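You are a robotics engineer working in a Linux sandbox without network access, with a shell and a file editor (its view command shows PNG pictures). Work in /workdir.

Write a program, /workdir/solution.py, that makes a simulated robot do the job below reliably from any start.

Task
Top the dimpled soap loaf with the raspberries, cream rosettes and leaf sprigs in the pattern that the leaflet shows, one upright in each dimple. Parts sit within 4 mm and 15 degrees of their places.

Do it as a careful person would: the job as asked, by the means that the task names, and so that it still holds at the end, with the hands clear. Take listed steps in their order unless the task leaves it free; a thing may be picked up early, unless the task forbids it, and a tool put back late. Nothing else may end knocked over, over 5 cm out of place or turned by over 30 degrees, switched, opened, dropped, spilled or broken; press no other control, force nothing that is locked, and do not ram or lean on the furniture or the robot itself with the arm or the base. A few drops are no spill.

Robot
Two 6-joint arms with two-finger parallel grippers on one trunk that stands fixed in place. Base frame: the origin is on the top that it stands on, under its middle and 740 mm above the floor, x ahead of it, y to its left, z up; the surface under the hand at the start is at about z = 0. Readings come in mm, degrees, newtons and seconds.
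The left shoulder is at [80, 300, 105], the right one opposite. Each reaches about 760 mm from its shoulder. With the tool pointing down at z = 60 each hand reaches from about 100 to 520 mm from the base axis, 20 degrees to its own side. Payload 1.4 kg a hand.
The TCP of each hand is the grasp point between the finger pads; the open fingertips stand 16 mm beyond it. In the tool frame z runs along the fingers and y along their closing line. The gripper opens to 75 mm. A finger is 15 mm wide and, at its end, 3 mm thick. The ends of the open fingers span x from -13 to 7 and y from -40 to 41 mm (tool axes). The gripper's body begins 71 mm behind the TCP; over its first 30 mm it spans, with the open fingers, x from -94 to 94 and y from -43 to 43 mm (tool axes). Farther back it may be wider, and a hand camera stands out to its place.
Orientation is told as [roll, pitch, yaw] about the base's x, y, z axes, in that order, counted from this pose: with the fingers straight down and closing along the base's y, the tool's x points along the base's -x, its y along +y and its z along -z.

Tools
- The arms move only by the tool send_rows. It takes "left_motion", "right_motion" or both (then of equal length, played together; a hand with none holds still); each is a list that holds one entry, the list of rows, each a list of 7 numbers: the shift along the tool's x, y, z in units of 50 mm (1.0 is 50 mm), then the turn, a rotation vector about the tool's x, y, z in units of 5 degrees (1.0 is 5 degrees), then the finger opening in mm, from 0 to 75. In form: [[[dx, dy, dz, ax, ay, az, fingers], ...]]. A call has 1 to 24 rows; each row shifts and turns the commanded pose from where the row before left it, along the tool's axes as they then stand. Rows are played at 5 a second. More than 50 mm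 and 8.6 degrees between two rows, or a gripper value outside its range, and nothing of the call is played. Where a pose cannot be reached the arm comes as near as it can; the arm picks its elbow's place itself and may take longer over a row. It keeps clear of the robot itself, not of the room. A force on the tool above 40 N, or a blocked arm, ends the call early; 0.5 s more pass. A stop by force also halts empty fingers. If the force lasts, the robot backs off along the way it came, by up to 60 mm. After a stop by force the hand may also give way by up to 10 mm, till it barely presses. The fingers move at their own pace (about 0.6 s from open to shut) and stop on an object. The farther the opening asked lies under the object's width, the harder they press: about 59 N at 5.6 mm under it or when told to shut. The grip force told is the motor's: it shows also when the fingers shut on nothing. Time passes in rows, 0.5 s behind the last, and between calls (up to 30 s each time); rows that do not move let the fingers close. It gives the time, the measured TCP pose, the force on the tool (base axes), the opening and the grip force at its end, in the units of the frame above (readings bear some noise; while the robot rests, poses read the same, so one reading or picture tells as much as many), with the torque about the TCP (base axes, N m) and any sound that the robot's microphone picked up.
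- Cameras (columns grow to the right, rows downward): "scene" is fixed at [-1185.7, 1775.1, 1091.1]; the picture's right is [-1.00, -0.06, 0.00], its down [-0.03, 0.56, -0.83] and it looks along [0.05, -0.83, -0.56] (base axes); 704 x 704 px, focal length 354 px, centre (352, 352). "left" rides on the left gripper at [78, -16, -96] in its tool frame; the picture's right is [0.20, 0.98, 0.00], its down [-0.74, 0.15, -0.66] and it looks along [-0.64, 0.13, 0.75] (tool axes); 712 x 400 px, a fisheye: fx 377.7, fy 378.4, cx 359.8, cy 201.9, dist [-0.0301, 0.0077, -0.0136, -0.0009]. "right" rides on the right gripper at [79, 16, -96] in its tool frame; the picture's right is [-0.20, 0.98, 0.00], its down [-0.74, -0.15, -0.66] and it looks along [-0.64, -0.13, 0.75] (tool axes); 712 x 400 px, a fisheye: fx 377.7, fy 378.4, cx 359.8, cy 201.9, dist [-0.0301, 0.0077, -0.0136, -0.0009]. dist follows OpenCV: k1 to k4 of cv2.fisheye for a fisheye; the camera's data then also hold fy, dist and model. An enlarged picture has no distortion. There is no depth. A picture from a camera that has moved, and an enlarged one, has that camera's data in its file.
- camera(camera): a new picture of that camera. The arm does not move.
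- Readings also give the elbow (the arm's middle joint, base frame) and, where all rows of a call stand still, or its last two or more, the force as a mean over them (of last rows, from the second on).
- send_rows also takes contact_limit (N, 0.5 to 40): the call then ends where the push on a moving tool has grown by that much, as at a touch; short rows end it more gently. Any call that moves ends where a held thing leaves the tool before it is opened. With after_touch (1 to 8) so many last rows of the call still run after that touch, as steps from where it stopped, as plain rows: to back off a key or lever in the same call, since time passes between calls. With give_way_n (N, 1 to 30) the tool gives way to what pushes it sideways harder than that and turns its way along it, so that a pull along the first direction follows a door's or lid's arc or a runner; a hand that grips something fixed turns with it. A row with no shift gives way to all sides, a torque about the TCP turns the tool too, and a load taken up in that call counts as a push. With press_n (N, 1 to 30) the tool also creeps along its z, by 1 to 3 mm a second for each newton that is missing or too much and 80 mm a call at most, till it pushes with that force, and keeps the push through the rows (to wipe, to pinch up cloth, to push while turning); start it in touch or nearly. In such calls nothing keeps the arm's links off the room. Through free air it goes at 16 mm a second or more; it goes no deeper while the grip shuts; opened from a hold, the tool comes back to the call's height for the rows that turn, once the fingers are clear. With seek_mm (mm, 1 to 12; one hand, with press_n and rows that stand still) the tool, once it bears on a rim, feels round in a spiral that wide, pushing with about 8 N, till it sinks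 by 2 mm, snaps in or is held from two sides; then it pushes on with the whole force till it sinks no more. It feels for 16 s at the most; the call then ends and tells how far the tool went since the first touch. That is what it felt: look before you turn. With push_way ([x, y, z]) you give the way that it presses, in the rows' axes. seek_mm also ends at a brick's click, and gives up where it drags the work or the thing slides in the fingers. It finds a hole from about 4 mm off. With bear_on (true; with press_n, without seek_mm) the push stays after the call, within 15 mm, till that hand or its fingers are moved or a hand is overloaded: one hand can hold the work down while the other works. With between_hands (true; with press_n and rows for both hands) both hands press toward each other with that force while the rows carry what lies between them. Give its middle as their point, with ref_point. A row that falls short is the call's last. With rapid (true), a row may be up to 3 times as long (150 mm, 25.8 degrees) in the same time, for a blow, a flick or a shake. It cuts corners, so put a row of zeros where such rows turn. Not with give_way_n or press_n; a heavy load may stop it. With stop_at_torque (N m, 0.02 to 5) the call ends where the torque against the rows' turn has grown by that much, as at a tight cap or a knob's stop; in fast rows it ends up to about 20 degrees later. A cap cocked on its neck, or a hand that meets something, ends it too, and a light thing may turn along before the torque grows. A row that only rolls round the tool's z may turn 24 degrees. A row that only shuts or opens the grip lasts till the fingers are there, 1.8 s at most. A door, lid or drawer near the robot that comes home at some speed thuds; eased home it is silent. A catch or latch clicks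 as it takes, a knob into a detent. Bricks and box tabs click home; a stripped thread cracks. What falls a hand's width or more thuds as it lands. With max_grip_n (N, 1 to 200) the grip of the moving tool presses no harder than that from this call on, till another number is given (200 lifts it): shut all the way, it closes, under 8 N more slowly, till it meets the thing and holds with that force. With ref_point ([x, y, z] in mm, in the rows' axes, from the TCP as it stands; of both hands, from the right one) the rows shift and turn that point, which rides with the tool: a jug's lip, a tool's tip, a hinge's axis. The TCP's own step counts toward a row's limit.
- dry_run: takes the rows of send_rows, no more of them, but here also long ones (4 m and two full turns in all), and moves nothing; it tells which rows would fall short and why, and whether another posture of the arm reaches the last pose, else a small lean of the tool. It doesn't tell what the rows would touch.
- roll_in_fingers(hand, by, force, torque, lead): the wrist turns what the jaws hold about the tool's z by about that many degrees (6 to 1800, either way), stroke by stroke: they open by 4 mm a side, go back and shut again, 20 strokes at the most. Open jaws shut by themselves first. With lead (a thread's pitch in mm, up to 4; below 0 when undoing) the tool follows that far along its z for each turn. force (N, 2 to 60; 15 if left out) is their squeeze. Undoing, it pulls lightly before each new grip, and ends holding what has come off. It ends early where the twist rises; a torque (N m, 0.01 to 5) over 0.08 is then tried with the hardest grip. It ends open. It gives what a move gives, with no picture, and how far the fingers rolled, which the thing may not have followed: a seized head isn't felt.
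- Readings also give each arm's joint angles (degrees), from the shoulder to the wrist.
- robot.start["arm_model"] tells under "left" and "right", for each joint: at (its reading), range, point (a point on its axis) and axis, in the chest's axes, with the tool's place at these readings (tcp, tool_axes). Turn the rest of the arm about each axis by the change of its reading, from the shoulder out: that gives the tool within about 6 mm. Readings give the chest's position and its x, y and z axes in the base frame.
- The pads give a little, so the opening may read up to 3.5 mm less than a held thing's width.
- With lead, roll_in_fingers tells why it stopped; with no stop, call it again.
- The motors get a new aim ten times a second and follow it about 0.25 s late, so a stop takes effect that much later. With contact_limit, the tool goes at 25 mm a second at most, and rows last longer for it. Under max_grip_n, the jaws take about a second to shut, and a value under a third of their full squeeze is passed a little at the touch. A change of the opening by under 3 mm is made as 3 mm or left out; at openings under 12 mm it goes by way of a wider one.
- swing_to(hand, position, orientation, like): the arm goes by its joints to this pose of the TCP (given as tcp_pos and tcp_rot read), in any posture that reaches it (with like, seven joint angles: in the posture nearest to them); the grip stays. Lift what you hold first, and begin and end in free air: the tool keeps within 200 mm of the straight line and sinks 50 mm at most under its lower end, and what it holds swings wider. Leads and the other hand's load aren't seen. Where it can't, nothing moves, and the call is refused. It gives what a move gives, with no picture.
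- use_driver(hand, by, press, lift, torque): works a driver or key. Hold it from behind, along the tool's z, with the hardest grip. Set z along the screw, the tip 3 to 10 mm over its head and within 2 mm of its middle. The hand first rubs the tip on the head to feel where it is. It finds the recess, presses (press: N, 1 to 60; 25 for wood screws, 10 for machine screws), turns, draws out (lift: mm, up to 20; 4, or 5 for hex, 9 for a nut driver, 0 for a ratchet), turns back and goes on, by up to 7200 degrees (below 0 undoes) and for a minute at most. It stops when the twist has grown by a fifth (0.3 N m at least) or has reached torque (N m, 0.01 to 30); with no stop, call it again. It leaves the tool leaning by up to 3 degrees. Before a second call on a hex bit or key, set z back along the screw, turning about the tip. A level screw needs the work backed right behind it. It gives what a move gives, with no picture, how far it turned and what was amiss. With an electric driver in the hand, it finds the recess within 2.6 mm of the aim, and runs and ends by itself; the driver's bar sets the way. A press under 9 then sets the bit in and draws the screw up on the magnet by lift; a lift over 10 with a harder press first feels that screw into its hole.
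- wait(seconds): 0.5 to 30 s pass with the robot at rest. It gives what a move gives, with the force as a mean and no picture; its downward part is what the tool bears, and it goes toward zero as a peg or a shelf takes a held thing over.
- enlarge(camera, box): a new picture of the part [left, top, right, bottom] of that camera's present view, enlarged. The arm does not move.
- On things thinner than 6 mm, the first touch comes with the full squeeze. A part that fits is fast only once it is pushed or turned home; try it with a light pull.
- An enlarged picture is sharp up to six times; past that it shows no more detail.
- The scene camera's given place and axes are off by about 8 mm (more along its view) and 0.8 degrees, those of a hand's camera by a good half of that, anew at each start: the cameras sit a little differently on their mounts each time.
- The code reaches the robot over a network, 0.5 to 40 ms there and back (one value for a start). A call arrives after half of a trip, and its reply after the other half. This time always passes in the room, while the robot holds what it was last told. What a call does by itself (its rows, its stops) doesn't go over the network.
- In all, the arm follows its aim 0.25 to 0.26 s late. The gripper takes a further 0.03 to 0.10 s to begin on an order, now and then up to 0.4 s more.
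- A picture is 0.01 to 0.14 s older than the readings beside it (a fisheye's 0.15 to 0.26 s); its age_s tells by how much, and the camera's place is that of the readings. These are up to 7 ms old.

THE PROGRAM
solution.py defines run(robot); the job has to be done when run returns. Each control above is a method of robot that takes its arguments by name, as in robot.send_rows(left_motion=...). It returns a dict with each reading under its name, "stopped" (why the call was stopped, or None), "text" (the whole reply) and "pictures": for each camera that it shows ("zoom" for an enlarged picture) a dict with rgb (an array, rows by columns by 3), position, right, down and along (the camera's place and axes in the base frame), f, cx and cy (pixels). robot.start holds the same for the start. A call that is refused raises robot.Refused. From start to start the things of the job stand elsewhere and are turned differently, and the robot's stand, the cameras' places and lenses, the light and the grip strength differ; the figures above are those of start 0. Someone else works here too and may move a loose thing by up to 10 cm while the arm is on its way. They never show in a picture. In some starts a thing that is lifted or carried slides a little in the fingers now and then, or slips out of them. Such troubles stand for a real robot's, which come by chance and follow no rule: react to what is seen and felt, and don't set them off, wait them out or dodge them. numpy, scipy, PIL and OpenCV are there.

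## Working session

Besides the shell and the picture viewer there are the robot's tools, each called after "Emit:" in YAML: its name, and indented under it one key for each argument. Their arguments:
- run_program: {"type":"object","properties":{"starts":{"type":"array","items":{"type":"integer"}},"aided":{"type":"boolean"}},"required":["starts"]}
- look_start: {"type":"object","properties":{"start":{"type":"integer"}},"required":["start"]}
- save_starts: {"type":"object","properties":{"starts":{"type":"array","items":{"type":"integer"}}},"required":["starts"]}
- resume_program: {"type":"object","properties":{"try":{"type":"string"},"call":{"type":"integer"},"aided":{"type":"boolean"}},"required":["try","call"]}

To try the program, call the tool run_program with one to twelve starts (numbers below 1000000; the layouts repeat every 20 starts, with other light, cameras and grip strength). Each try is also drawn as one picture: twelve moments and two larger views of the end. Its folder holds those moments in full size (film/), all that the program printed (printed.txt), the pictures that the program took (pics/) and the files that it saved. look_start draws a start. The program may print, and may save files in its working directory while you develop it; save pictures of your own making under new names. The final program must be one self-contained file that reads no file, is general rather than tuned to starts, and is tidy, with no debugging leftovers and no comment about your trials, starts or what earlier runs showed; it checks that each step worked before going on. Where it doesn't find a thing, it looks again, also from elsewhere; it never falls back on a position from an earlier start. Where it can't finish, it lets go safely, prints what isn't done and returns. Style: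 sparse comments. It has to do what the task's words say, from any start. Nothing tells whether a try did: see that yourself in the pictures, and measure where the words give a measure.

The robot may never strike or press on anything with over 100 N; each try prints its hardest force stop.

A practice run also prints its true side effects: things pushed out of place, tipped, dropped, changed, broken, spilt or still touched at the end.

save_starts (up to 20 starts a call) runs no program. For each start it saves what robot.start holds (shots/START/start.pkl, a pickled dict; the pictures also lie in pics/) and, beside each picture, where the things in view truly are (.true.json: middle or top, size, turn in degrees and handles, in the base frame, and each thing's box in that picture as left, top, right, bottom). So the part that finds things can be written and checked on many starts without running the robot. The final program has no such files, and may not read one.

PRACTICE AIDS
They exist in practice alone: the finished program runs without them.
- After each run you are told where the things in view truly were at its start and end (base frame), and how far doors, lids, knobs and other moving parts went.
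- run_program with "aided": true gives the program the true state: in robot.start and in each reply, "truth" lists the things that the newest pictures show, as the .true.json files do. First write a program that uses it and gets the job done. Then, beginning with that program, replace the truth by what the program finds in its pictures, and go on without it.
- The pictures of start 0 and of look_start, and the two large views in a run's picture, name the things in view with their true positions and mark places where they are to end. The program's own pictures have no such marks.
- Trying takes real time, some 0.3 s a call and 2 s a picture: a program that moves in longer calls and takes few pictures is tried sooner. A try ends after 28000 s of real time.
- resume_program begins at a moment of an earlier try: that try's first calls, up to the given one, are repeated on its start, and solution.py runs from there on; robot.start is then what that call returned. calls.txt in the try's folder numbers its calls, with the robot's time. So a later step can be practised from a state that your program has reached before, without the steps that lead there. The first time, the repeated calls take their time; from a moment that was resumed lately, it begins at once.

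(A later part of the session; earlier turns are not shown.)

View /workdir/pics/v.png

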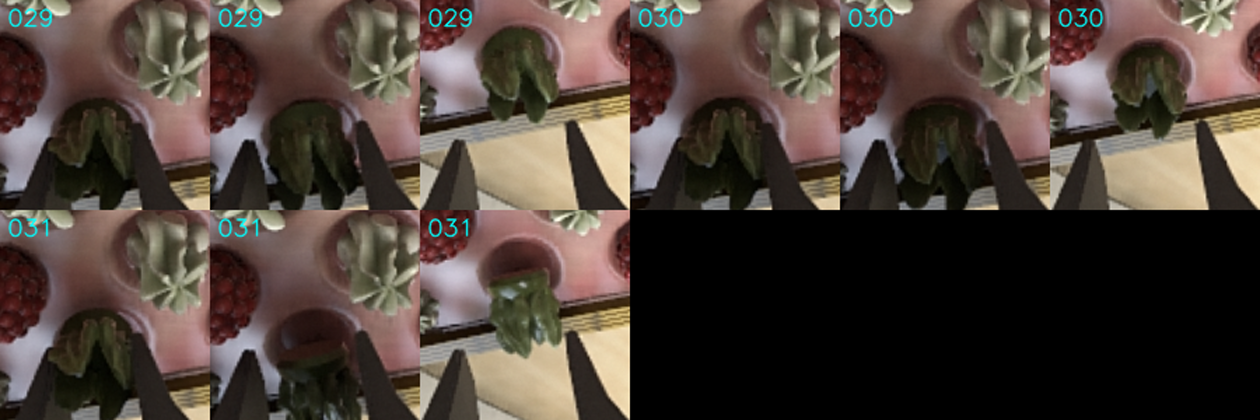

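```bash
cd /workdir/dev; for f in ex8 ex9 ex10 ex11; do echo "== $f"; head -c 1500 $f.py; done; ls ../runs | sed 's/_start.*//' | uniq -c | tr '\n' ' '
```

```text
== ex8


# ---- experiment: slide-in with deliberate errors; dropped parts from several sides
def run(robot):
    job = Job(robot); JOB[0] = job; scene = job.scene
    rng = np.random.default_rng(int(abs(robot.start['left_tcp_pos'][0]) * 1000))
    for hand in job.hands: job.draw_back(hand)
    for hand in job.hands: job.get_ready(hand)
    job.find_loaf()
    for hand in job.hands: job.calibrate(hand)
    job.find_leaflet(); job.find_parts(8)
    errors = list(rng.permutation([3, -3, 2.5, -2.5, 3.5, -3.5, 3, -3]))
    lower = job.lower
    def wrong(hand, G):
        e = errors.pop() if errors else 0; note('error', e=e)
        lower(hand, shift(*unit(-G[:3, 0] * (1, 1, 0)) * e) @ G)
    job.lower = wrong
    def nearest(kind): return sorted((p for p in scene.loose if p.kind == kind and not hasattr(p, 'dropped')), key=lambda p: min(norm(p.middle - h.chain.base) for h in job.hands))
    for kind in [1, 1, 1, 1, 1, 1, 2, 2]:
        try:
            job.recover()
            for goal in [i for i in job.vacant() if scene.pattern[i] == kind]:
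                way = nearest(kind) and job.plan(nearest(kind), goal)
                if way:
                    job.pick(*way); job.place(way[0], goal); break
        except Mishap as m: print(m)
    try: job.inspect()
    except Mishap as m: print(m)
    KIND = {'rasp': 0, 'crea': 1, 'leaf': 2}; drops = []
    for kind, where in zip([1, 1, 1, 1, 1, 0, 0, 0, 0, 0, 2, 2, 2], rng.permutation(list('ttttttyyyylll'))):
        try:
            job.re== ex9


# ---- experiment: lean-in with deliberate errors
_rng = np.random.default_rng(5)
_lower = Job.lower
def _wrong(self, hand, G, lean):
    e = _rng.choice([3, -3, 2, -2, 4, -4]); note('error', e=e)
    _lower(self, hand, shift(*np.sign(lean) * heading(G) * e) @ G, lean)
Job.lower = _wrong
== ex10

# ---- experiment: the job with forced drops
_rng = [None]; _n = [0]; _when = {}
_carry = Job.carry
def _dropping(self, hand, goal):
    if _rng[0] is None:
        _rng[0] = np.random.default_rng(int(abs(hand.pose[0, 3]) * 1000))
        for k, w in zip(_rng[0].choice(np.arange(1, 27), 7, replace=False), _rng[0].permutation([0, 0, 0.4, 0.6, 1, 1, 1])): _when[k] = w
    _n[0] += 1
    if _n[0] in _when and isinstance(goal, int):
        self.employ(hand)
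        G = self.setting(hand, goal, hand.held.T)[1]
        way = G is not None and self.route(hand, hand.angles_for(self.above(hand, G)))
        if way:
            w = _when[_n[0]]
            if w == 0 or len(way) > 2: hand.move(way[0])
            else:
                hand.move(*way[:-1]) if way[:-1] else None
                hand.move(hand.angles + w * (way[-1] - hand.angles))
            if w == 1: hand.move(shift(*_rng[0].uniform(-14, 14, 2), 3) @ hand.pose)
            T = hand.pose @ turn(1, _rng[0].choice([-1, 1]) * 0.3)
            if hand.slack(hand.angles_for(T)) > 0 and self.scene.gap(hand, hand.angles_for(T)) > 8: hand.move(T)
            hand.grip(45); note('dropped', kind=hand.held.kind, at=hand.pose[:3, 3])
            raise Mishap('forced drop of %s at %s' % (NAMES[hand.held.kind], hand.pose[:3, 3].round()))
    return _carry(self, hand, goal)
Job.carry = _dropping
== ex11

# ---- experiment: the job with forced drops
_rng = [None]; _n = [0]; _when = {}
_carry = Job.carry
def _dropping(self, hand, goal):
    if _rng[0] is None:
        _rng[0] = np.random.default_rng(int(abs(hand.pose[0, 3]) * 1000))
        for k, w in zip(_rng[0].choice(np.arange(1, 21), 2, replace=False), [_rng[0].choice([0, 0.4, 0.6]), 1]): _when[k] = w
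    _n[0] += 1
    if _n[0] in _when and isinstance(goal, int):
        self.employ(hand)
        G = self.setting(hand, goal, hand.held.T)[1]
        way = G is not None and self.route(hand, hand.angles_for(self.above(hand, G)))
        if way:
            w = _when[_n[0]]
            if w == 0 or len(way) > 2: hand.move(way[0])
            else:
                hand.move(*way[:-1]) if way[:-1] else None
                hand.move(hand.angles + w * (way[-1] - hand.angles))
            if w == 1: hand.move(shift(*_rng[0].uniform(-14, 14, 2), 3) @ hand.pose)
            T = hand.pose @ turn(1, _rng[0].choice([-1, 1]) * 0.3)
            if hand.slack(hand.angles_for(T)) > 0 and self.scene.gap(hand, hand.angles_for(T)) > 8: hand.move(T)
            hand.grip(45); note('dropped', kind=hand.held.kind, at=hand.pose[:3, 3])
            raise Mishap('forced drop of %s at %s' % (NAMES[hand.held.kind], hand.pose[:3, 3].round()))
    return _carry(self, hand, goal)
Job.carry = _dropping

_lower = Job.lower; _m = [0]; _perch = []
def _perching(self, hand, G, lean):
    if not _perch: _perch.extend(_rng[0].choice(np.arange(1, 19), 3, repl      1 002       1 003       4 004       1 005       4 006       2 007       2 008       8 009       4 010       2 011       4 012      12 013      12 014       6 015       3 016      12 017      12 018      12 019      12 020      12 021      12 022      12 023       1 024       1 025       1 026       1 027       1 028       1 029       1 030       1 031 
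```

```bash
cd /workdir/dev; ls; cat mk.sh; wc -l p*.py
```

```text
a1.py
a2.py
a3.py
a4.py
a5.py
a6.py
a7.py
a8.py
a9.py
b1.py
b2.py
c1.py
c10.py
c2.py
c3.py
c4.py
c5.py
c6.py
c7.py
c8.py
c9.py
cam.py
d1.py
d2.py
data.py
e1.py
e2.py
ex1.py
ex10.py
ex11.py
ex12.py
ex13.py
ex14.py
ex2.py
ex3.py
ex4.py
ex5.py
ex6.py
ex7.py
ex8.py
ex9.py
ex_common.py
f1.py
f2.py
f3.py
final.py
fing.pkl
fing.py
fing2.py
g0.py
g1.py
g2.py
g3.py
g4.py
g5.py
h1.py
h2.py
hooks.py
i1.py
i2.py
i3.py
i4.py
i5.py
insp.py
k1.py
k2.py
k3.py
k4.py
k5.py
k6.py
k7.py
k8.py
kin.py
lay.py
lib.py
loaf1.py
logs.py
m0.py
m1.py
m2.py
m3.py
m4.py
m5.py
m6.py
mb.py
mk.sh
mock.py
mounts.pkl
n1.py
n2.py
n3.py
n4.py
n5.py
n6.py
n7.py
n8.py
nom.pkl
old
p1_geom.py
p2_camera.py
p3_track.py
p4_calib.py
p5_parts.py
p6_hand.py
p7_job.py
p8_plan.py
p9_job.py
pv.py
r1.py
r2.py
r3.py
rec.py
replay.py
rows.npy
s1.py
sub.py
t1.py
t10.py
t11.py
t12.py
t13.py
t14.py
t15.py
t16.py
t2.py
t3.py
t4.py
t5.py
t6.py
t7.py
t8.py
t9.py
v1.py
view.py
w1.py
w2.py
w3.py
x.py
y1.py
y2.py
z1.py
z2.py
#!/bin/bash
cd /workdir/dev
cat p1_geom.py p2_camera.py p3_track.py p4_calib.py p5_parts.py p6_hand.py p7_job.py p8_plan.py p9_job.py > final.py
if [ "$1" = final ]; then cp final.py ../solution.py; else cat final.py $1 rec.py hooks.py > ../solution.py; fi
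  161 p1_geom.py
   65 p2_camera.py
  263 p3_track.py
   81 p4_calib.py
  172 p5_parts.py
  268 p6_hand.py
  366 p7_job.py
  189 p8_plan.py
  309 p9_job.py
   14 pv.py
 1888 total
```

```bash
cd /workdir/dev; cat p9_job.py
```

```text
# ---------------------------------------------------------------- the job

# By kind: what a seated part's height, tilt and offset seem to add up to,
# and by how much its outline fits better as standing than as lying.
USUAL_MISFIT = 1.6, 1.0, 0.6
STANDING_LEAD = -0.04, 0.02, 0.06


class Job(Planner):
    def __init__(self, robot):
        super().__init__(robot)
        self.passed, self.taken, self.stalls = set(), None, 0

    def disturb(self, X):
        """What is near the fingers' work has to be inspected anew."""
        self.passed = {i for i in self.passed if norm(self.scene.seat(i)[:3, 3] - X) > 55}

    def unseat(self, part):
        self.redone[part.dimple] += 1
        self.scene.topped.remove(part.dimple)
        self.scene.loose.append(part)
        part.dimple = None

    def approach(self, hand, part, grasp):
        """Brings the open fingers down to just above a part, following where it is seen. Returns the grasp there."""
        scene, kind, planned, opening = self.scene, part.kind, part.middle, opening_for(part)
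        self.employ(hand)
        hand.opening = hand.opening if self.rise(hand) else opening
        self.travel(hand, self.above(hand, grasp))
        if hand.opening != opening:
            hand.grip(opening)
        for height, allowed, least in ((36, 2.7, 0), (24, 1.3, (0.8, 0.45, 0)[min(part.examined, 2)])):
            picture = self.look(hand, planned)
            self.note_parts(hand, picture)
            T, share = self.locate(picture, part)
            if share > 0.55:
                part.T = T
            if part not in scene.loose or part.kind != kind or norm(part.middle - planned) > 12 or share < least:
                part.suspect = share < least
                raise Mishap(f"a {NAMES[kind]} doesn't look as expected")
            G = shift(*(part.middle - planned)) @ grasp
            if scene.gap(hand, hand.angles_for(np.array([G, raised(G, 20)])), opening, part.middle, fine=True).min() < -1.5:
                raise Mishap(f"there is no room round a {NAMES[kind]}")
            hand.reach(raised(G, height), allowed, 3, 3)
        return G

    def pick(self, hand, part, grasp, grip):
        if part.dimple is not None:
            self.unseat(part)
        self.failed.append(grasp)
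        G, standing, middle = self.approach(hand, part, grasp), upright(part.T), part.middle
        self.disturb(middle)
        part.suspect = True
        for attempt in range(3):
            if attempt:
                hand.grip(OPEN)
            self.taken = shift(*(part.middle - middle)) @ G
            hand.reach(self.taken, 1.3, 1.0, 3)
            hand.grip(0)
            if not 12 < hand.width < (30 if part.examined else 22):
                raise Mishap(f"the fingers missed a {NAMES[part.kind]}")
            if not standing:
                break
            self.measure_grip(hand, part)
            grip = inv(hand.pose) @ part.T
            if (hand.pose - G)[2, 3] < 2 and abs((part.middle - hand.pose[:3, 3]) @ heading(G)) < 4.5:
                break
        self.failed.pop()
        self.scene.loose.remove(part)
        hand.held = Part(part.kind, grip, not standing)
        hand.move(raised(hand.pose, 28), pace=15)

    def measure_grip(self, hand, part):
        """Sees where the closing fingers have pushed a part to, while it is still on its floor."""
        grip = inv(hand.pose) @ part.T
        grip[1, 3] = 0
        picture = self.look(hand, part.middle)
        part.T = shift(*(hand.pose @ grip)[:2, 3], part.T[2, 3]) @ turn(2, stand_of(hand.pose)[2])
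        guesses = [shift(*x * heading(hand.pose)) @ part.T for x in (-5, 0, 5)]
        fit = best_fit([self.view(picture, part.middle)], part.kind, guesses, (3, 0.2, 0.01), (0.05, 0, 0.05))
        if fit is not None and fit.score() > 0.33:
            part.T = fit.T

    def check_grip(self, hand, picture):
        """Sees whether the held part has slid between the fingers."""
        held, ahead = hand.held, heading(picture.hand)
        T = picture.hand @ held.T
        guesses = [shift(*way) @ T for way in (0 * UP, -3 * UP, -6 * UP, 3 * ahead, 6 * ahead)]
        fit = best_fit([(picture, picture.free())], held.kind, guesses, (0.3, 0.3, 0.3), (0, 0.08, 0.1, 0.08, 0.1))
        if fit is not None and norm((fit.T - T)[:3, 3]) > 1.5:
            held.T = inv(picture.hand) @ fit.T

    def carry(self, hand, goal):
        """Brings the held part over its goal, or else over another free place.

        Returns that place, the part's pose relative to it, and its lean.
        """
        scene, held = self.scene, hand.held
        for _ in range(5):
            self.find_loaf()
            dimples = [] if held.suspect else sorted(self.vacant(), key=lambda i: scene.pattern[i] != held.kind)
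            for goal in [goal] * (goal is not None) + dimples + self.clearings(hand.pose[:3, 3]):
                merit, G, lean = self.setting(hand, goal, held.T)
                if merit > NO_WAY:
                    break
            else:
                raise Mishap(f"there is no place for a {NAMES[held.kind]}")
            stand, turned = scene.loaf.stand, inv(self.site(goal)) @ G @ held.T
            self.employ(hand)
            self.failed.append(G)
            self.travel(hand, self.above(hand, G))
            picture = self.look(hand, G[:3, 3])
            if hand.width < 12:
                raise Mishap(f"a {NAMES[held.kind]} slipped out")
            scene.loaf.lost = isinstance(goal, int) and scene.loaf not in picture.shows
            if not scene.loaf.lost and scene.loaf.stand == stand:
                self.failed.pop()
                return goal, turned, lean
        raise Mishap("the loaf can't be made out from above the dimple")

    def lower(self, hand, G, lean):
        """Dips the lowest edge of the leaning part into a dimple and brings it to the wall, so that the rest can follow.

        Returns whether the hand got down all the way.
        """
        way = np.sign(lean) * heading(G)
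        hand.reach(shift(*5.2 * UP - 2.3 * way) @ G, 0.8, 1.3, 5)
        hand.move(shift(*1.5 * UP - 1.3 * way) @ G, pace=8, learn=0)
        hand.reach(shift(*2.7 * way) @ G, 1.2, 1.0, 2)
        return (hand.pose - G)[2, 3] < 1.8

    def place(self, hand, goal):
        scene, held = self.scene, hand.held
        goal, turned, lean = self.carry(hand, goal)
        stand, in_dimple = scene.loaf.stand, isinstance(goal, int)
        for _ in range(2):
            hand.reach(raised(self.site(goal) @ turned @ inv(held.T), 12), 1.5, 2, 2)
            picture = self.look(hand, self.site(goal)[:3, 3])
            if scene.loaf.stand != stand:
                raise Mishap("the loaf has moved")
            if not held.suspect:
                self.check_grip(hand, picture)
            part = Part(held.kind, self.site(goal), held.suspect)
            self.disturb(part.middle)
            G = part.T @ turned @ inv(held.T)
            if not in_dimple:
                hand.reach(G, 2, 1, 3)
                break
            if self.lower(hand, G, lean):
                break
        hand.grip(hand.width + (14 if held.suspect else 7))
        hand.held = None
        if in_dimple and scene.pattern[goal] == part.kind:
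            scene.topped.add(goal)
        else:
            scene.loose.append(part)
        hand.move(raised(hand.pose, 32), pace=15)
        if self.locate(self.look(hand, part.middle), part)[1] < 0.55:
            if part in scene.loose:
                part.suspect = True
            else:
                self.inspect([goal])

    def misfit(self, pictures, part):
        """By how much a part's height, tilt and offset from its seat exceed the usual in these pictures."""
        views = [self.view(picture, part.middle) for picture in pictures if norm(picture.eye[:3, 3] - part.middle) < 260]
        fit = fit_part(views, part.kind, part.T, (3, 3, 2), 0.2, (4, 3, 2.5, 2.5, 2.5))
        if fit is None or fit.share() < 0.7:
            return np.inf
        lying = best_fit(views, part.kind, attitudes(part.middle, SOAP_Z - 2, 12)[1:], (4, 4, 3), 0)
        if lying is not None and fit.score() - lying.score() < STANDING_LEAD[part.kind]:
            return np.inf
        off = apply(fit.T, 10 * UP) - part.middle
        return off[2] + 0.07 * norm(fit.T[:2, 2]) / DEG + 0.5 * norm(off[:2]) - USUAL_MISFIT[part.kind]

    def picture_dimples(self, dimples):
        """Pictures of these dimples from several sides, set by where they show the loaf."""
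        loaf, wanted, views = self.scene.loaf, np.ones(len(dimples)), []
        near = np.exp(-(norm(DIMPLES[dimples, None] - DIMPLES[dimples]) / 60) ** 2)
        for k in range(14):
            spots = apply(loaf.T, DIMPLES[dimples])
            _, picture = self.survey(spots, wanted, 170, side_view(k), variety=0.4, at=spots[np.argmax(near @ wanted)])
            if loaf in picture.shows:
                views.append((picture, inv(loaf.T) @ picture.hand))
            if len(views) > 3 and wanted.max() < 0.01:
                break
        if len(views) < 2:
            loaf.lost = True
            raise Mishap("the loaf can't be inspected")
        for picture, seen_from in views:
            picture.put(loaf.T @ seen_from)
        return [picture for picture, _ in views]

    def inspect(self, dimples):
        """Compares the parts in these dimples with the others.

        One that stands out gets a look of its own, and counts as loose again if it still does.
        """
        pictures = self.picture_dimples(dimples)
        misfits = {part.dimple: self.misfit(pictures, part) for part in self.scene.seated()}
        common = np.median([0, 0] + [misfit for misfit in misfits.values() if misfit < 3])
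        for i in dimples:
            if misfits[i] - common < 1.2:
                self.passed.add(i)
            elif len(dimples) > 1:
                self.inspect([i])
            elif self.redone[i] < 3:
                self.unseat(Part(self.scene.pattern[i], self.scene.seat(i), True, i))
            else:
                print(f"the {NAMES[self.scene.pattern[i]]} in dimple {i + 1} may not sit right")
                self.passed.add(i)

    def recover(self):
        """After a mishap: notes where a part was lost or missed, and opens empty fingers."""
        self.wary = True
        for hand in self.hands:
            if hand.held is not None:
                hand.grip(0)
            if hand.opening == 0 and (hand.held is None or hand.width < 12):
                hand.held = None
                self.note_loss(hand.pose[:3, 3])
                self.passed.clear()
                hand.grip(max(hand.width + 5, OPEN))

    def prepare(self):
        """Makes sure that the cameras and arms are measured, and the loaf and the pattern known."""
        for hand in self.hands:
            if not hand.ready:
                self.get_ready(hand)
        self.find_loaf()
        for hand in self.hands:
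            self.calibrate(hand)
        self.find_leaflet()

    def advance(self):
        """Does the next thing that is needed; False once there is none."""
        scene, step = self.scene, None
        for hand in self.hands:
            if hand.held is not None:
                self.place(hand, None)
        self.prepare()
        if len(scene.topped) < len(DIMPLES):
            self.find_trays()
            self.examine_suspects()
            if not self.searched:
                self.find_parts(6, self.loss)
                self.searched = True
            step = self.choose()
        if step is None and self.missing():
            self.find_parts(8)
            self.find_parts(4, self.loss)
            step = self.choose()
        if step is not None:
            self.pick(*step[:4])
            self.place(step.hand, step.goal)
            self.stalls = 0
        elif scene.topped - self.passed:
            self.inspect(sorted(scene.topped - self.passed))
        elif len(scene.topped) < len(DIMPLES) and self.stalls < 3:
            self.stalls += 1
            for part in scene.loose:
                part.suspect = True
            raise Mishap("no part can be brought to its dimple")
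        else:
            return False
        return True

    def finish(self):
        """Puts back what a hand still holds, parks the arms and tells what isn't done."""
        scene = self.scene
        for hand in self.hands:
            if hand.held is not None:
                with suppress(Mishap):
                    hand.move(*self.rise(hand), hand.angles_for(self.above(hand, self.taken)), self.taken, pace=20)
                with suppress(Mishap):
                    hand.held = None
                    hand.grip(OPEN)
                    hand.move(raised(hand.pose, 32), pace=15)
        for hand in self.hands:
            with suppress(Mishap):
                self.park(hand)
        for state, dimples in ("topped", set(range(len(DIMPLES))) - scene.topped), ("inspected", scene.topped - self.passed):
            if dimples:
                print(f"Not {state}: dimples", ", ".join(str(i + 1) for i in sorted(dimples)))

    def work(self):
        for hand in self.hands:
            with suppress(Mishap):
                self.draw_back(hand)
        mishaps = 0
        for _ in range(90):
            try:
                if mishaps:
                    self.recover()
                if not self.advance():
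                    break
                mishaps = 0
            except (Mishap, np.linalg.LinAlgError, cv2.error) as mishap:
                print(mishap)
                mishaps += 1
                if mishaps == 8:
                    break
        self.finish()


def run(robot):
    Job(robot).work()
```

```bash
cd /workdir/dev; cat p8_plan.py; grep -n "NAMES =\|SOAP_Z =\|LEAF\|RASP" p*.py | head -30; cat r3.py
```

```text
# ---------------------------------------------------------------- planning

GRASP_Z, WAIST_Z = (4.3, 5.3, 6.3), (7, 4.5, 8)
TILTS, STEEP_TILTS = np.array([-20, -10, 0, 10, 20, 28]) * DEG, np.array([-36, -31, -26, 34, 38, 42]) * DEG
TURNS = np.arange(-110, 111, 5) * DEG
LEAN = 10 * DEG
NO_WAY = -50

Step = namedtuple("Step", "hand part grasp grip goal")


def grip_with(kind, tilt):
    """A part's pose in a hand that holds it at this tilt."""
    return inv(grasp_pose((GRASP_Z[kind] + 2.5 * abs(np.sin(tilt))) * UP, 0, tilt))


def leaned(grip, lean):
    """What stands upright in the hand when a part at this grip leans ahead by this angle."""
    return pose(turn(1, -lean)[:3, :3] @ grip[:3, :3], grip[:3, 3])


def heading(T):
    return unit(-T[:3, 0] * (1, 1, 0))


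def opening_for(part):
    return OPEN if upright(part.T) else AJAR


def best(ways):
    """Of (merit, way) pairs the best way, or None if none is possible."""
    return max([(NO_WAY, None), *ways], key=lambda way: way[0])[1]


class Planner(Watcher):
    def __init__(self, robot):
        super().__init__(robot)
        self.failed, self.redone = [], Counter()

    def site(self, goal):
        """A goal is a dimple's number or the pose of a clearing."""
        return self.scene.seat(goal) if isinstance(goal, int) else goal

    def rate(self, hand, poses, middle, opening=OPEN):
        """The merit of each of these poses of the hand at a part with this middle."""
        merits, foot = np.full(len(poses), 2.0 * NO_WAY), middle - 10 * UP
        angles = hand.angles_for(np.array([raised(poses, dz) for dz in (0, 12, 40, max(45, 90 - foot[2]))]))
        slack = hand.slack(angles[:3]).min(0)
        reached = slack > 2
        if not reached.any():
            return merits
        G, angles = poses[reached], angles[:, reached]
        low = hand.slack(angles[3]) < 1
        angles[3, low] = angles[2, low]
        room = self.scene.gap(hand, angles, opening, middle, fine=True).min(0)
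        eyes = (raised(G, 20) @ hand.camera.mount)[:, :3, 3]
        sight = foot + np.arange(15, 130, 8)[:, None, None] * unit(eyes - foot)
        past_parts, past_rest = self.scene.part_gap(sight, middle).min(0), self.scene.fixed_gap(sight + 6 * UP).min(0)
        view = 0.2 * np.minimum(np.minimum(past_parts, past_rest), 8) + 0.7 * np.clip(past_rest - 6, -15, 0)
        stretch = 0.02 * max(norm(foot - hand.chain.base) - 350, 0)
        merit = np.minimum(room, 4) + view + 0.3 * np.minimum(slack[reached], 8) - 2 * low - stretch
        for F in self.failed:
            merit -= 3 * ((norm((G - F)[:, :3, 3]) < 12) & (norm((G - F)[:, :3, 1]) < 0.5))
        merits[reached] = np.where(room < 0, 2 * NO_WAY, merit)
        return merits

    def hold(self, hand, part, grip, lift=0):
        """The merit and the pose of the best way to hold a part where it is, so that it sits at grip in the hand."""
        foot = part.middle + (lift - 10) * UP
        out = foot - hand.chain.base
        G = shift(*foot) @ turn(2, np.arctan2(out[1], out[0]) + TURNS - np.arctan2(*heading(inv(grip))[1::-1])) @ inv(grip)
        merits = self.rate(hand, G, foot + 10 * UP, opening_for(part)) - 1.2 * np.abs(TURNS)
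        if not upright(part.T):
            merits -= 6 * np.abs(G[:, :3, 1] @ part.T[:3, 2])
        return merits.max(), G[merits.argmax()]

    def setting(self, hand, goal, grip):
        """The merit, the hand's pose and the part's lean of the best way to set down a part that sits at grip.

        A part enters a dimple leaning; one that was picked up lying is let go as near upright as the hand allows.
        """
        if isinstance(goal, int):
            leans, steepest = {LEAN: 0, -LEAN: 0.7}, np.cos(33 * DEG)
        else:
            steepest = np.cos(43 * DEG)
            leans = {0: 0} if -grip[2, 2] > steepest else {lean * DEG: abs(lean) / 5 - 5 for lean in (25, 30, 35, -25, -30, -35)}
        ways = [(2 * NO_WAY, None, 0)]
        for lean, cost in leans.items():
            if -leaned(grip, lean)[2, 2] > steepest:
                merit, G = self.hold(hand, Part(None, self.site(goal)), leaned(grip, lean), 13 * abs(np.sin(lean)))
                ways.append((merit - cost, G, lean))
        return max(ways, key=lambda way: way[0])

    def plan(self, parts, goal, tilts=TILTS):
        """The best step that takes one of the parts to a goal with one hand, or None."""
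        ways, most, step = [], NO_WAY, None
        for hand, tilt in product(self.hands, tilts):
            grip = grip_with(parts[0].kind, tilt)
            merit = self.setting(hand, goal, grip)[0] - 0.1 * abs(tilt / DEG - 2)
            if merit > NO_WAY:
                ways.append((merit, hand, grip))
        for (k, part), (merit, hand, grip) in product(enumerate(parts), ways):
            if merit + 8 - k > most:
                taking, grasp = self.hold(hand, part, grip)
                if merit + taking - k > most:
                    most, step = merit + taking - k, Step(hand, part, grasp, grip, goal)
        return step

    def righting_grasps(self, part):
        """Merit, hand and pose of each grasp on a lying part that slants enough to stand it up afterwards."""
        yaws, tilts = np.arctan2(*part.T[1::-1, 2]) + np.pi * np.array([0, 0, 1, 1]), np.array([-34, -28, 34, 40]) * DEG
        G = grasp_pose(apply(part.T, WAIST_Z[part.kind] * UP), yaws, tilts) @ shift(0, 0, 4)
        return [(merit, hand, grasp) for hand in self.hands
                for merit, grasp in zip(self.rate(hand, G, part.middle, AJAR), G) if merit > NO_WAY]

    def plan_righting(self, part):
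        """A step that stands a lying part up on a clearing, or else lays it down where that can be done."""
        goals, grasps = self.clearings(part.middle), self.righting_grasps(part)
        for goal in goals:
            steps = [(merit, Step(hand, part, grasp, inv(grasp) @ part.T, goal)) for merit, hand, grasp in grasps]
            if step := best((merit + self.setting(step.hand, goal, step.grip)[0], step) for merit, step in steps):
                return step
        for step in filter(None, (self.plan([part], goal) for goal in goals[::2])):
            laid = self.setting(step.hand, step.goal, step.grip)[1] @ inv(step.grasp) @ part.T
            if self.righting_grasps(Part(part.kind, laid)):
                return step
        return None

    def vacant(self, but=None):
        scene = self.scene
        others = [p.middle for p in scene.parts() if p is not but]
        return [i for i in range(len(DIMPLES)) if all(norm(scene.seat(i)[:3, 3] + 10 * UP - p) > 23 for p in others)]

    def clearings(self, near):
        """Free places, first those near a point and those on a tray, whose outline guides the hand."""
        scene = self.scene
        spots = grid(np.arange(130, 451, 40), np.arange(-380, 381, 40), [0])
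        free = (scene.fixed_gap(spots + 70 * UP) > 58) & (scene.part_gap(spots + 10 * UP) > 39)
        for tray in (tray for tray in scene.trays if not tray.lost):
            outside = box_gap(apply(inv(tray.T), spots), tray.half, 99)
            free &= np.abs(outside) > 30
            spots[outside < 0, 2] = TRAY_Z
        return [shift(*spot) for spot in sorted(spots[free], key=lambda spot: norm(spot - near) - 200 * (spot[2] > 0))]

    def rescues(self, stray):
        """Steps that deal with a stray part on the loaf, or else make room round it.

        One that may stand crooked goes by way of level ground, where it settles upright.
        """
        scene, clearings = self.scene, self.clearings(stray.middle)[:24]
        if upright(stray.T):
            goals = sorted((i for i in self.vacant(stray) if scene.pattern[i] == stray.kind),
                           key=lambda i: norm(scene.seat(i)[:3, 3] - stray.middle))
            yield from (self.plan([stray], goal) for goal in (clearings + goals if stray.examined else goals + clearings))
        else:
            yield self.plan_righting(stray)
        for part in sorted(scene.seated(), key=lambda p: norm(p.middle - stray.middle)):
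            if norm(part.middle - stray.middle) < 48 and self.redone[part.dimple] < 2:
                yield from (self.plan([part], goal) for goal in clearings)

    def steps(self):
        """The steps that might come next, by urgency; those that can't be done are None.

        Stray parts on the loaf come first, then the low kinds before the tall ones.
        A dimple beyond a hand's reach is served by way of another place.
        """
        scene = self.scene
        for part in scene.loose:
            if part.on_loaf:
                yield from self.rescues(part)
        for kind in (RASPBERRY, ROSETTE, LEAF):
            parts = sorted((p for p in scene.loose if p.kind == kind), key=lambda p: min(norm(p.middle - h.chain.base) for h in self.hands))
            standing = [p for p in parts if upright(p.T)]
            goals = [i for i in self.vacant() if scene.pattern[i] == kind and standing]
            for goal in sorted(goals, key=lambda i: -norm(scene.seat(i)[:3, 3] - standing[-1].middle)):
                yield self.plan(standing, goal)
                for via in sorted(self.vacant(), key=lambda i: abs(scene.seat(i)[1, 3]))[:3] + self.clearings((200, 0, 0))[:24]:
                    if self.plan([Part(kind, self.site(via))], goal):
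                        yield self.plan(standing, via)
            for part in (p for p in parts if not p.on_loaf):
                if part not in standing:
                    yield self.plan_righting(part)
                if scene.fixed_gap(part.middle + 60 * UP) < 55:
                    yield from (self.plan([part], goal, STEEP_TILTS) for goal in self.clearings(part.middle)[:24:2])

    def choose(self):
        return next(filter(None, self.steps()), None)
p5_parts.py:5:RASPBERRY, ROSETTE, LEAF = range(3)
p5_parts.py:6:NAMES = "raspberry", "cream rosette", "leaf sprig"
p5_parts.py:91:    return kind == LEAF and grain(picture, apply(T, [r * circle(32) + 24 * UP for r in (4, 5.5)])).mean() < 0.035
p5_parts.py:97:    points, _, inward = silhouette(SHAPES[LEAF], eye, 0.8)
p5_parts.py:129:        return RASPBERRY
p5_parts.py:131:        return LEAF
p7_job.py:337:            if part.kind == LEAF and not upright(part.T) and sum(leafiness(*view, T) for view, T in zip(views, poses)) < 0:
p8_plan.py:5:GRASP_Z, WAIST_Z = (4.3, 5.3, 6.3), (7, 4.5, 8)
p8_plan.py:16:    return inv(grasp_pose((GRASP_Z[kind] + 2.5 * abs(np.sin(tilt))) * UP, 0, tilt))
p8_plan.py:173:        for kind in (RASPBERRY, ROSETTE, LEAF):
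"""variants of the lowering: r3.py dx dz [opening steps]"""
from lib import *
import sys
L=load('../runs/023_start133/log.pkl'); n=0; calls={}
for t,kw,r in L:
    if t not in('note','start'):
        n+=1
        if 528<=n<=533: calls[n]=kw
dx,dz=float(sys.argv[1]),float(sys.argv[2])
c,s=np.cos(np.radians(10)),np.sin(np.radians(10))
rows=calls[530]['right_motion'][0]
for row in rows[:2]: row[0]+=(dx*c-dz*s)/100; row[2]+=(-dx*s-dz*c)/100
open('../solution.py','w').write('''import numpy as np
CALLS=%r
def run(robot):
    for n,kw in CALLS.items():
        r=robot.send_rows(**kw)
        print(n,r['right_tcp_pos'],r['right_ft_force'],r['right_grip_width'])
        if n>=531: robot.camera(camera='right')
''' % calls)
```

```bash
cd /workdir/dev; cat p6_hand.py; cat n7.py n8.py z1.py
```

```text
# ---------------------------------------------------------------- moving a hand

FRICTION = np.array([0.15, 0.25, 0.25, 0.2, 0.22, 0.15]) * DEG
GRIP_N = 4


class Mishap(Exception):
    """A step did not go as planned; the job looks again and goes on."""


def eased(length):
    """Fractions of a way that is so many full rows long, with a soft start and a softer end."""
    n = 2
    while True:
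        k = np.arange(n)
        speed = np.minimum(np.minimum((k + 1) / 2.5, ((n - k) / 4) ** 1.7), 1)
        if speed.sum() >= length:
            return np.cumsum(speed) / speed.sum()
        n += 1


class Hand:
    def __init__(self, robot, side, pair):
        self.robot, self.side, self.pair = robot, side, pair
        self.sign = 1 if side == "left" else -1
        self.chain = Chain(robot.start, side)
        self.errors, self.tip, self.sightings = USUAL_ERRORS, np.eye(4), 0
        self.play, self.bias = np.zeros(6), np.zeros(6)
        self.read(robot.start)
        self.command, self.opening = self.q, min(self.width, 75)
        self.camera = Camera(robot.start["pictures"][side], self.chain.fk(self.q))
        self.home = self.chain.ik(grasp_pose(self.chain.base + (150, 100 * self.sign, 145), 25 * DEG * self.sign, 14 * DEG))
        self.ready, self.held = False, None

    def read(self, reply):
        R = Rotation.from_euler("xyz", reply[self.side + "_tcp_rot"], degrees=True).as_matrix()
        self.q = self.chain.ik(pose(R, reply[self.side + "_tcp_pos"]) @ DOWN @ TIP)
        self.width = reply[self.side + "_grip_width"]

    def offset(self, q, play=0):
        """True joint angles less their readings."""
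        return self.errors[0] + self.errors[1] * self.chain.gravity(q) + self.errors[2] * play

    @property
    def angles(self):
        return self.q + self.offset(self.q, self.play)

    @property
    def pose(self):
        return self.chain.fk(self.angles) @ self.tip

    def angles_for(self, T):
        return self.chain.ik(T @ inv(self.tip))

    def slack(self, angles):
        """The controller limits the readings, and the joints' stops limit the true angles."""
        return np.minimum(self.chain.slack(angles - self.offset(self.q)), self.chain.slack(angles) + 1)

    def send(self, path, **options):
        """Plays commanded joint angles, a row for each."""
        poses = self.chain.fk(np.r_[[self.command], path]) @ inv(TIP)
        steps = untwist(inv(poses[:-1]) @ poses[1:]) / np.repeat([50, 5 * DEG], 3)
        rows = np.c_[steps, np.full(len(steps), self.opening)].tolist()
        for i in range(0, len(rows), 24):
            before = self.q
            try:
                reply = self.robot.send_rows(**{self.side + "_motion": [rows[i:i + 24]]}, **options)
            except self.robot.Refused as refusal:
                raise Mishap(f"a move of the {self.side} hand was refused: {refusal}")
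            for hand in self.pair:
                hand.read(reply)
            self.play = np.clip(self.play + (self.q - before) / (0.15 * DEG), -1, 1)
            self.command = path[min(i + 24, len(rows)) - 1]
            if reply["stopped"]:
                for hand in self.pair:
                    hand.command = hand.q
                raise Mishap(f"the {self.side} hand was stopped: {reply['stopped']}")
            if "out of reach" in reply["text"]:
                self.command = self.q
                raise Mishap(f"the {self.side} arm can't follow its path")

    def move(self, *goals, pace=40, learn=0.3):
        """Goes to true joint angles by the joints, or to a true pose in a straight line.

        The command leads each joint by its friction and by what it has lately fallen short.
        """
        path, command, angles, play, sure = [], self.command, self.angles, self.play, np.zeros(6)
        for goal in goals:
            there = self.angles_for(goal) if goal.ndim == 2 else goal
            if self.slack(there) < -4:
                raise Mishap(f"a pose is out of the {self.side} arm's reach")
            step, angles = there - angles, there
            way = np.sign(step) * (np.abs(step) > 0.06 * DEG)
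            play = np.where(way, way, play)
            sure = np.where(np.abs(step) > 0.6 * DEG, way, sure)
            target = there - self.offset(there - self.offset(there), play)
            start, command = command, target + FRICTION * way - self.bias
            fine = np.linspace(start, command, 41)
            if goal.ndim == 2:
                poses = self.chain.fk(fine)
                poses[:, :3, 3] = np.linspace(poses[0, :3, 3], poses[-1, :3, 3], 41)
                fine = self.chain.ik(poses)
            poses = self.chain.fk(fine) @ inv(TIP)
            steps = untwist(inv(poses[:-1]) @ poses[1:])
            size = np.maximum.reduce([norm(steps[:, :3]), norm(steps[:, 3:]) * 310, np.abs(np.diff(fine, axis=0)).max(1) * 280])
            run = np.r_[0, np.cumsum(size + 1e-9)]
            path += list(np.transpose([np.interp(eased(run[-1] / pace) * run[-1], run, column) for column in fine.T]))
        self.send(np.array(path))
        self.play = np.where(sure, sure, self.play)
        miss = untwist(inv(self.chain.fk(target)) @ self.chain.fk(self.q))
        if norm(miss[:3]) > 14 or norm(miss[3:]) > 4 * DEG:
            self.command = self.q if goals[-1].ndim == 1 else self.command
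            raise Mishap(f"the {self.side} arm fell short")
        self.bias -= learn * np.clip(target - self.q, -0.5 * DEG, 0.5 * DEG)

    def reach(self, T, across, height=1.5, tries=4):
        """Goes straight to a pose, and again till it is within these distances of it."""
        for _ in range(tries):
            self.move(T, pace=15, learn=0.4)
            miss = (self.pose - T)[:3, 3]
            if norm(miss[:2]) < across and abs(miss[2]) < height:
                return

    def grip(self, opening):
        self.opening = float(opening)
        self.send(np.tile(self.command, (5, 1)), max_grip_n=GRIP_N)

    def look(self):
        rgb = self.robot.camera(camera=self.side)["pictures"][self.side]["rgb"]
        return Picture(self.camera, rgb, self.width, self.pose)

    def balls(self, angles):
        """Spheres round the hand and the arm: centres and radii. The hand's come first."""
        F = self.chain.frames(angles)
        hand = np.array([(x, y, -99, r) for x, r in ((-74, 33), (-42, 28), (-10, 28)) for y in (-24, 24)]
                        + [(86, -16 * self.sign, -119, 26), (40, -8 * self.sign, -130, 16), (-44, 0, -135, 42)])
        P, T = F[..., :3, 3], F[..., 6, :, :] @ self.tip
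        centres = [hand[:, :3] @ np.swapaxes(T[..., :3, :3], -1, -2) + T[..., None, :3, 3],
                   P[..., 4:5, :] + 45 * F[..., 3:4, :3, 0], P[..., 4:5, :]]
        centres += [P[..., j:j + 1, :] + np.linspace(0, 0.8, 5)[:, None] * (P[..., j - 1:j, :] - P[..., j:j + 1, :]) for j in (3, 2)]
        return np.concatenate(centres + [P[..., 1:2, :]], -2), np.r_[hand[:, 3], 46, 42, [44] * 10, 55]


# ---------------------------------------------------------------- what stands on the table

class Part:
    """A topping at pose T. A suspect one may lie on its side or be gone; examining it tells."""

    def __init__(self, kind, T, suspect=False, dimple=None):
        self.kind, self.T, self.suspect, self.dimple, self.examined = kind, T, suspect, dimple, 0

    @property
    def middle(self):
        return apply(self.T, 10 * UP)

    @property
    def on_loaf(self):
        return self.T[2, 3] > 60

    def body(self):
        return apply(self.T, (SHAPES[self.kind] - 9 * UP) * 1.12 + 9 * UP)


def box_gap(X, half, top):
    out = np.concatenate([np.abs(X[..., :2]) - half, X[..., 2:] - top], -1)
    return norm(np.maximum(out, 0)) + np.minimum(out.max(-1), 0)


class Scene:
    def __init__(self, hands):
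        self.hands = hands
        self.loaf, self.card = Loaf(), Landmark()
        self.trays = [Tray((85, 85), (0.01, 0.03)), Tray((85, 105), (-0.16, -0.08))]
        self.pattern, self.topped, self.loose = None, set(), []

    def seat(self, dimple):
        return self.loaf.T @ shift(*DIMPLES[dimple] - DIMPLE_DEPTH * UP)

    def seated(self):
        return [Part(self.pattern[i], self.seat(i), dimple=i) for i in sorted(self.topped)]

    def parts(self):
        return self.loose + self.seated()

    def floor(self, X):
        """The height on which a part stands that has its middle over X."""
        if self.loaf.under(X):
            off = norm((apply(inv(self.loaf.T), X) - DIMPLES)[:, :2]).min()
            return np.interp(off, (2, 7), (SOAP_Z - DIMPLE_DEPTH, SOAP_Z))
        return TRAY_Z if any(tray.under(X) for tray in self.trays) else 0.0

    def fixed_gap(self, X, sink=0):
        """Distance from the robot's feet and mast, the trays' rims, the mould, the leaflet and the wall.

        The table and the soap count as lower by sink.
        """
        gaps = [X[..., 2] - TRAY_Z + sink, norm(X[..., :2]) - 50]
        gaps += [box_gap(X - hand.chain.base, half, top) for hand in self.hands for half, top in (((42, 105), 25), ((45, 45), 80))]
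        for tray in (tray for tray in self.trays if not tray.lost):
            L = apply(inv(tray.T), X)
            gaps.append(np.maximum(box_gap(L, tray.half, TRAY_RIM_Z - 2), (tray.half - 6 - np.abs(L[..., :2])).min(-1)))
        if self.loaf.lost:
            gaps.append(X[..., 2] - 110)
        else:
            L = apply(inv(self.loaf.T), X)
            cavity = (INNER - np.abs(L[..., :2])).min(-1)
            gaps += [box_gap(L, OUTER, SOAP_Z - sink), np.maximum(box_gap(L, OUTER, RIM_Z), cavity)]
            gaps.append(np.maximum(norm(np.abs(L[..., :2]) - STARS[3, :2]) - 10, L[..., 2] - 88))
        if self.card.lost:
            gaps += [365 - X[..., 0], np.maximum(535 - np.abs(X[..., :2]) @ (0.72, 0.69), 250 - X[..., 2])]
        else:
            C = apply(inv(self.card.T), X)
            face = C[..., 2] * np.cos(CARD_SLOPE) - C[..., 1] * np.sin(CARD_SLOPE)
            gaps.append(np.maximum(box_gap(C - (0, 95, 0), (215, 100), 265), face) - 10)
            gaps += [200 - C[..., 1], np.maximum(130 - C[..., 1], 285 - C[..., 2])]
        return np.minimum.reduce(gaps)

    def part_gap(self, X, skip=None):
        gap = np.full(X.shape[:-1], 99.0)
        low, high = X.reshape(-1, 3).min(0) - 40, X.reshape(-1, 3).max(0) + 40
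        for part in self.parts():
            if np.all((low < part.middle) & (part.middle < high)) and (skip is None or norm(part.middle - skip) > 12):
                d = X - part.middle
                size = 10.5 if upright(part.T) else 14
                gap = np.minimum(gap, np.maximum(norm(d[..., :2]) - size, d[..., 2] + 10 - HEIGHTS[part.kind]))
        return gap

    def gap(self, hand, angles, opening=None, skip=None, fine=False):
        """The least room round the arm in each posture.

        A fine check is for work close to a surface, with the other arm at home.
        """
        centres, radii = hand.balls(angles)
        heights = -np.r_[0:33:4, 38:93:6] if fine else FINGER[:, 0]
        corners = finger_corners(hand.opening if opening is None else opening, heights)
        points = np.r_[corners.reshape(-1, 3), corners[:, 0].mean(1), corners[:, :, ::3].mean(2).reshape(-1, 3)]
        if hand.held is not None and not fine:
            points = np.r_[points, apply(hand.held.T, SHAPES[hand.held.kind][::5])]
        T = hand.chain.fk(angles) @ hand.tip
        X = np.concatenate([points @ np.swapaxes(T[..., :3, :3], -1, -2) + T[..., None, :3, 3], centres[..., :-4, :]], -2)
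        r = np.r_[np.clip(-points[:, 2] / 8 - 3, 0, 4), radii[:-4]]
        gaps = [(np.minimum(self.fixed_gap(X, 8 * fine), self.part_gap(X, skip)) - r).min(-1)]
        other, = (h for h in self.hands if h is not hand)
        posture = other.home if fine else other.angles
        mine = np.concatenate([centres, T[..., None, :3, 3] - 30 * T[..., None, :3, 2]], -2), np.r_[radii, 45]
        theirs = np.r_[other.balls(posture)[0], apply(other.chain.fk(posture), [-30 * UP])], mine[1] + 15
        own = (X[..., :len(points) + 9, :], r[:len(points) + 9]), (centres[..., -5:, :], radii[-5:] - 10)
        for (A, a), (B, b) in own, (mine, theirs):
            gaps.append((norm(A[..., None, :] - B[..., None, :, :]) - a[:, None] - b).min((-1, -2)))
        return np.minimum.reduce(gaps)

    def robot_bodies(self, hand):
        """Convex bodies round the robot and round what the hand holds, but not round that hand."""
        out = [grid((-45, 45), (-45, 45), (0, 60))] + [h.chain.base + grid((-42, 42), (-105, 105), (0, 25)) for h in self.hands]
        cube = grid((-0.8, 0.8), (-0.8, 0.8), (-0.8, 0.8))
        for h in self.hands:
            centres, radii = h.balls(h.angles)
            out += [c + r * cube for c, r in list(zip(centres, radii))[-6 if h is hand else 0:]]
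        if hand.held is not None:
            out.append(Part(hand.held.kind, hand.pose @ hand.held.T).body())
        return out

    def tall_bodies(self):
        """Convex bodies round the leaflet, the loaf and the parts on it."""
        out = [] if self.card.lost else [apply(self.card.T, CARD)]
        return out if self.loaf.lost else out + [self.loaf.body()] + [part.body() for part in self.parts() if part.on_loaf]
from n1 import *
import pickle
A=[]
for path in runs(*sys.argv[2:]):
    if not os.path.exists(path+'/log.pkl'): continue
    for c in placements(path):
        c['run']=path[-12:]; c.pop('pick',None); A.append(c)
pickle.dump(A,open(sys.argv[1],'wb'))
from lib import *
import pickle
S=build()
A=pickle.load(open('/tmp/pa.pkl','rb'))+pickle.load(open('/tmp/pb.pkl','rb'))
A=[c for c in A if 'tilt' in c and not c.get('forced')]
for c in A:
    c['h']=S.inv(c['held'])[2,3]; c['h0']=S.inv(c['grip'])[2,3]; c['x']=S.inv(c['held'])[0,3]
    c['gt']=np.degrees(np.arccos(-c['held'][2,2])); c['ht']=np.degrees(np.arccos(-c['pose'][2,2]))
    c['dz']=(c['pose']-c['G'])[2,3]; c['d']=(c['pose']-c['G'])[:3,3]@S.heading(c['G'])*np.sign(c['lean']); c['y']=(c['pose']-c['G'])[:3,3]@c['G'][:3,1]
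for k in range(3):
    B=[c for c in A if c['kind']==k]; print('RWL'[k],len(B),'slid',sum(abs(c['h']-c['h0'])>1.5 for c in B),'held high (>7.5)',sum(c['h']>7.5 for c in B))
    for c in B:
        if c['tilt']>3 or k==2 and c['h']>8: print('   ',c['run'],c['n'],'tilt',c['tilt'],'h %.1f (%.1f) x %.1f griptilt %.0f handtilt %.0f lean %.0f dz %.1f along %.1f side %.1f'%(c['h'],c['h0'],c['x'],c['gt'],c['ht'],c['lean']/S.DEG,c['dz'],c['d'],c['y']),c['off'])
"""the last truth seen for each dimple, after the last work near it"""
from lib import *
import sys
S=build(); KIND={'rasp':0,'crea':1,'leaf':2}
for path in runs(*sys.argv[1:]):
    L=load(path+'/log.pkl'); n=0; last={}; loaf=None; sc=None
    for t,kw,r in L:
        if t not in('note','start'): n+=1
        if t=='note' and kw=='looked': sc=r['scene']
        if t=='note' and kw in('pick','lowered','perched') and sc['loaf'] is not None:
            X=S.apply(S.inv(sc['loaf']),r['at'] if kw=='perched' else (r['T'] if kw=='pick' else r['G'])[:3,3])
            for i in list(last):
                if S.norm((S.DIMPLES[i]-X)[:2])<20: del last[i]
            skip=n+2
        if t in('camera','start'):
            for y in r.get('truth') or []:
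                if y['name'].startswith('dimpled'): loaf=y
            if loaf and sc and sc['loaf'] is not None:
                ty=loaf['yaw']*S.DEG; ty+=np.pi*np.round((S.stand_of(sc['loaf'])[2]-ty)/np.pi); W=S.flat((*loaf['centre'][:2],ty))
                for y in r.get('truth') or []:
                    if y['size'][0]<40 and y['name'][:4] in KIND and 70<y['centre'][2]<96:
                        o=S.apply(S.inv(W),y['centre'])-S.DIMPLES; i=int(S.norm(o[:,:2]).argmin())
                        last[i]=(KIND[y['name'][:4]],y['tilt'],S.norm(o[i,:2]),y['centre'][2],n)
    print(path[-11:],'unseen',[i for i in range(19) if i not in last],'odd',['%s%d t%d off%.1f z%d @%d'%('RWL'[v[0]],i,*v[1:]) for i,v in sorted(last.items()) if v[1]>2 or v[2]>3 or v[0]!=sc['pattern'][i]],'max off %.1f'%max(v[2] for v in last.values()))
```

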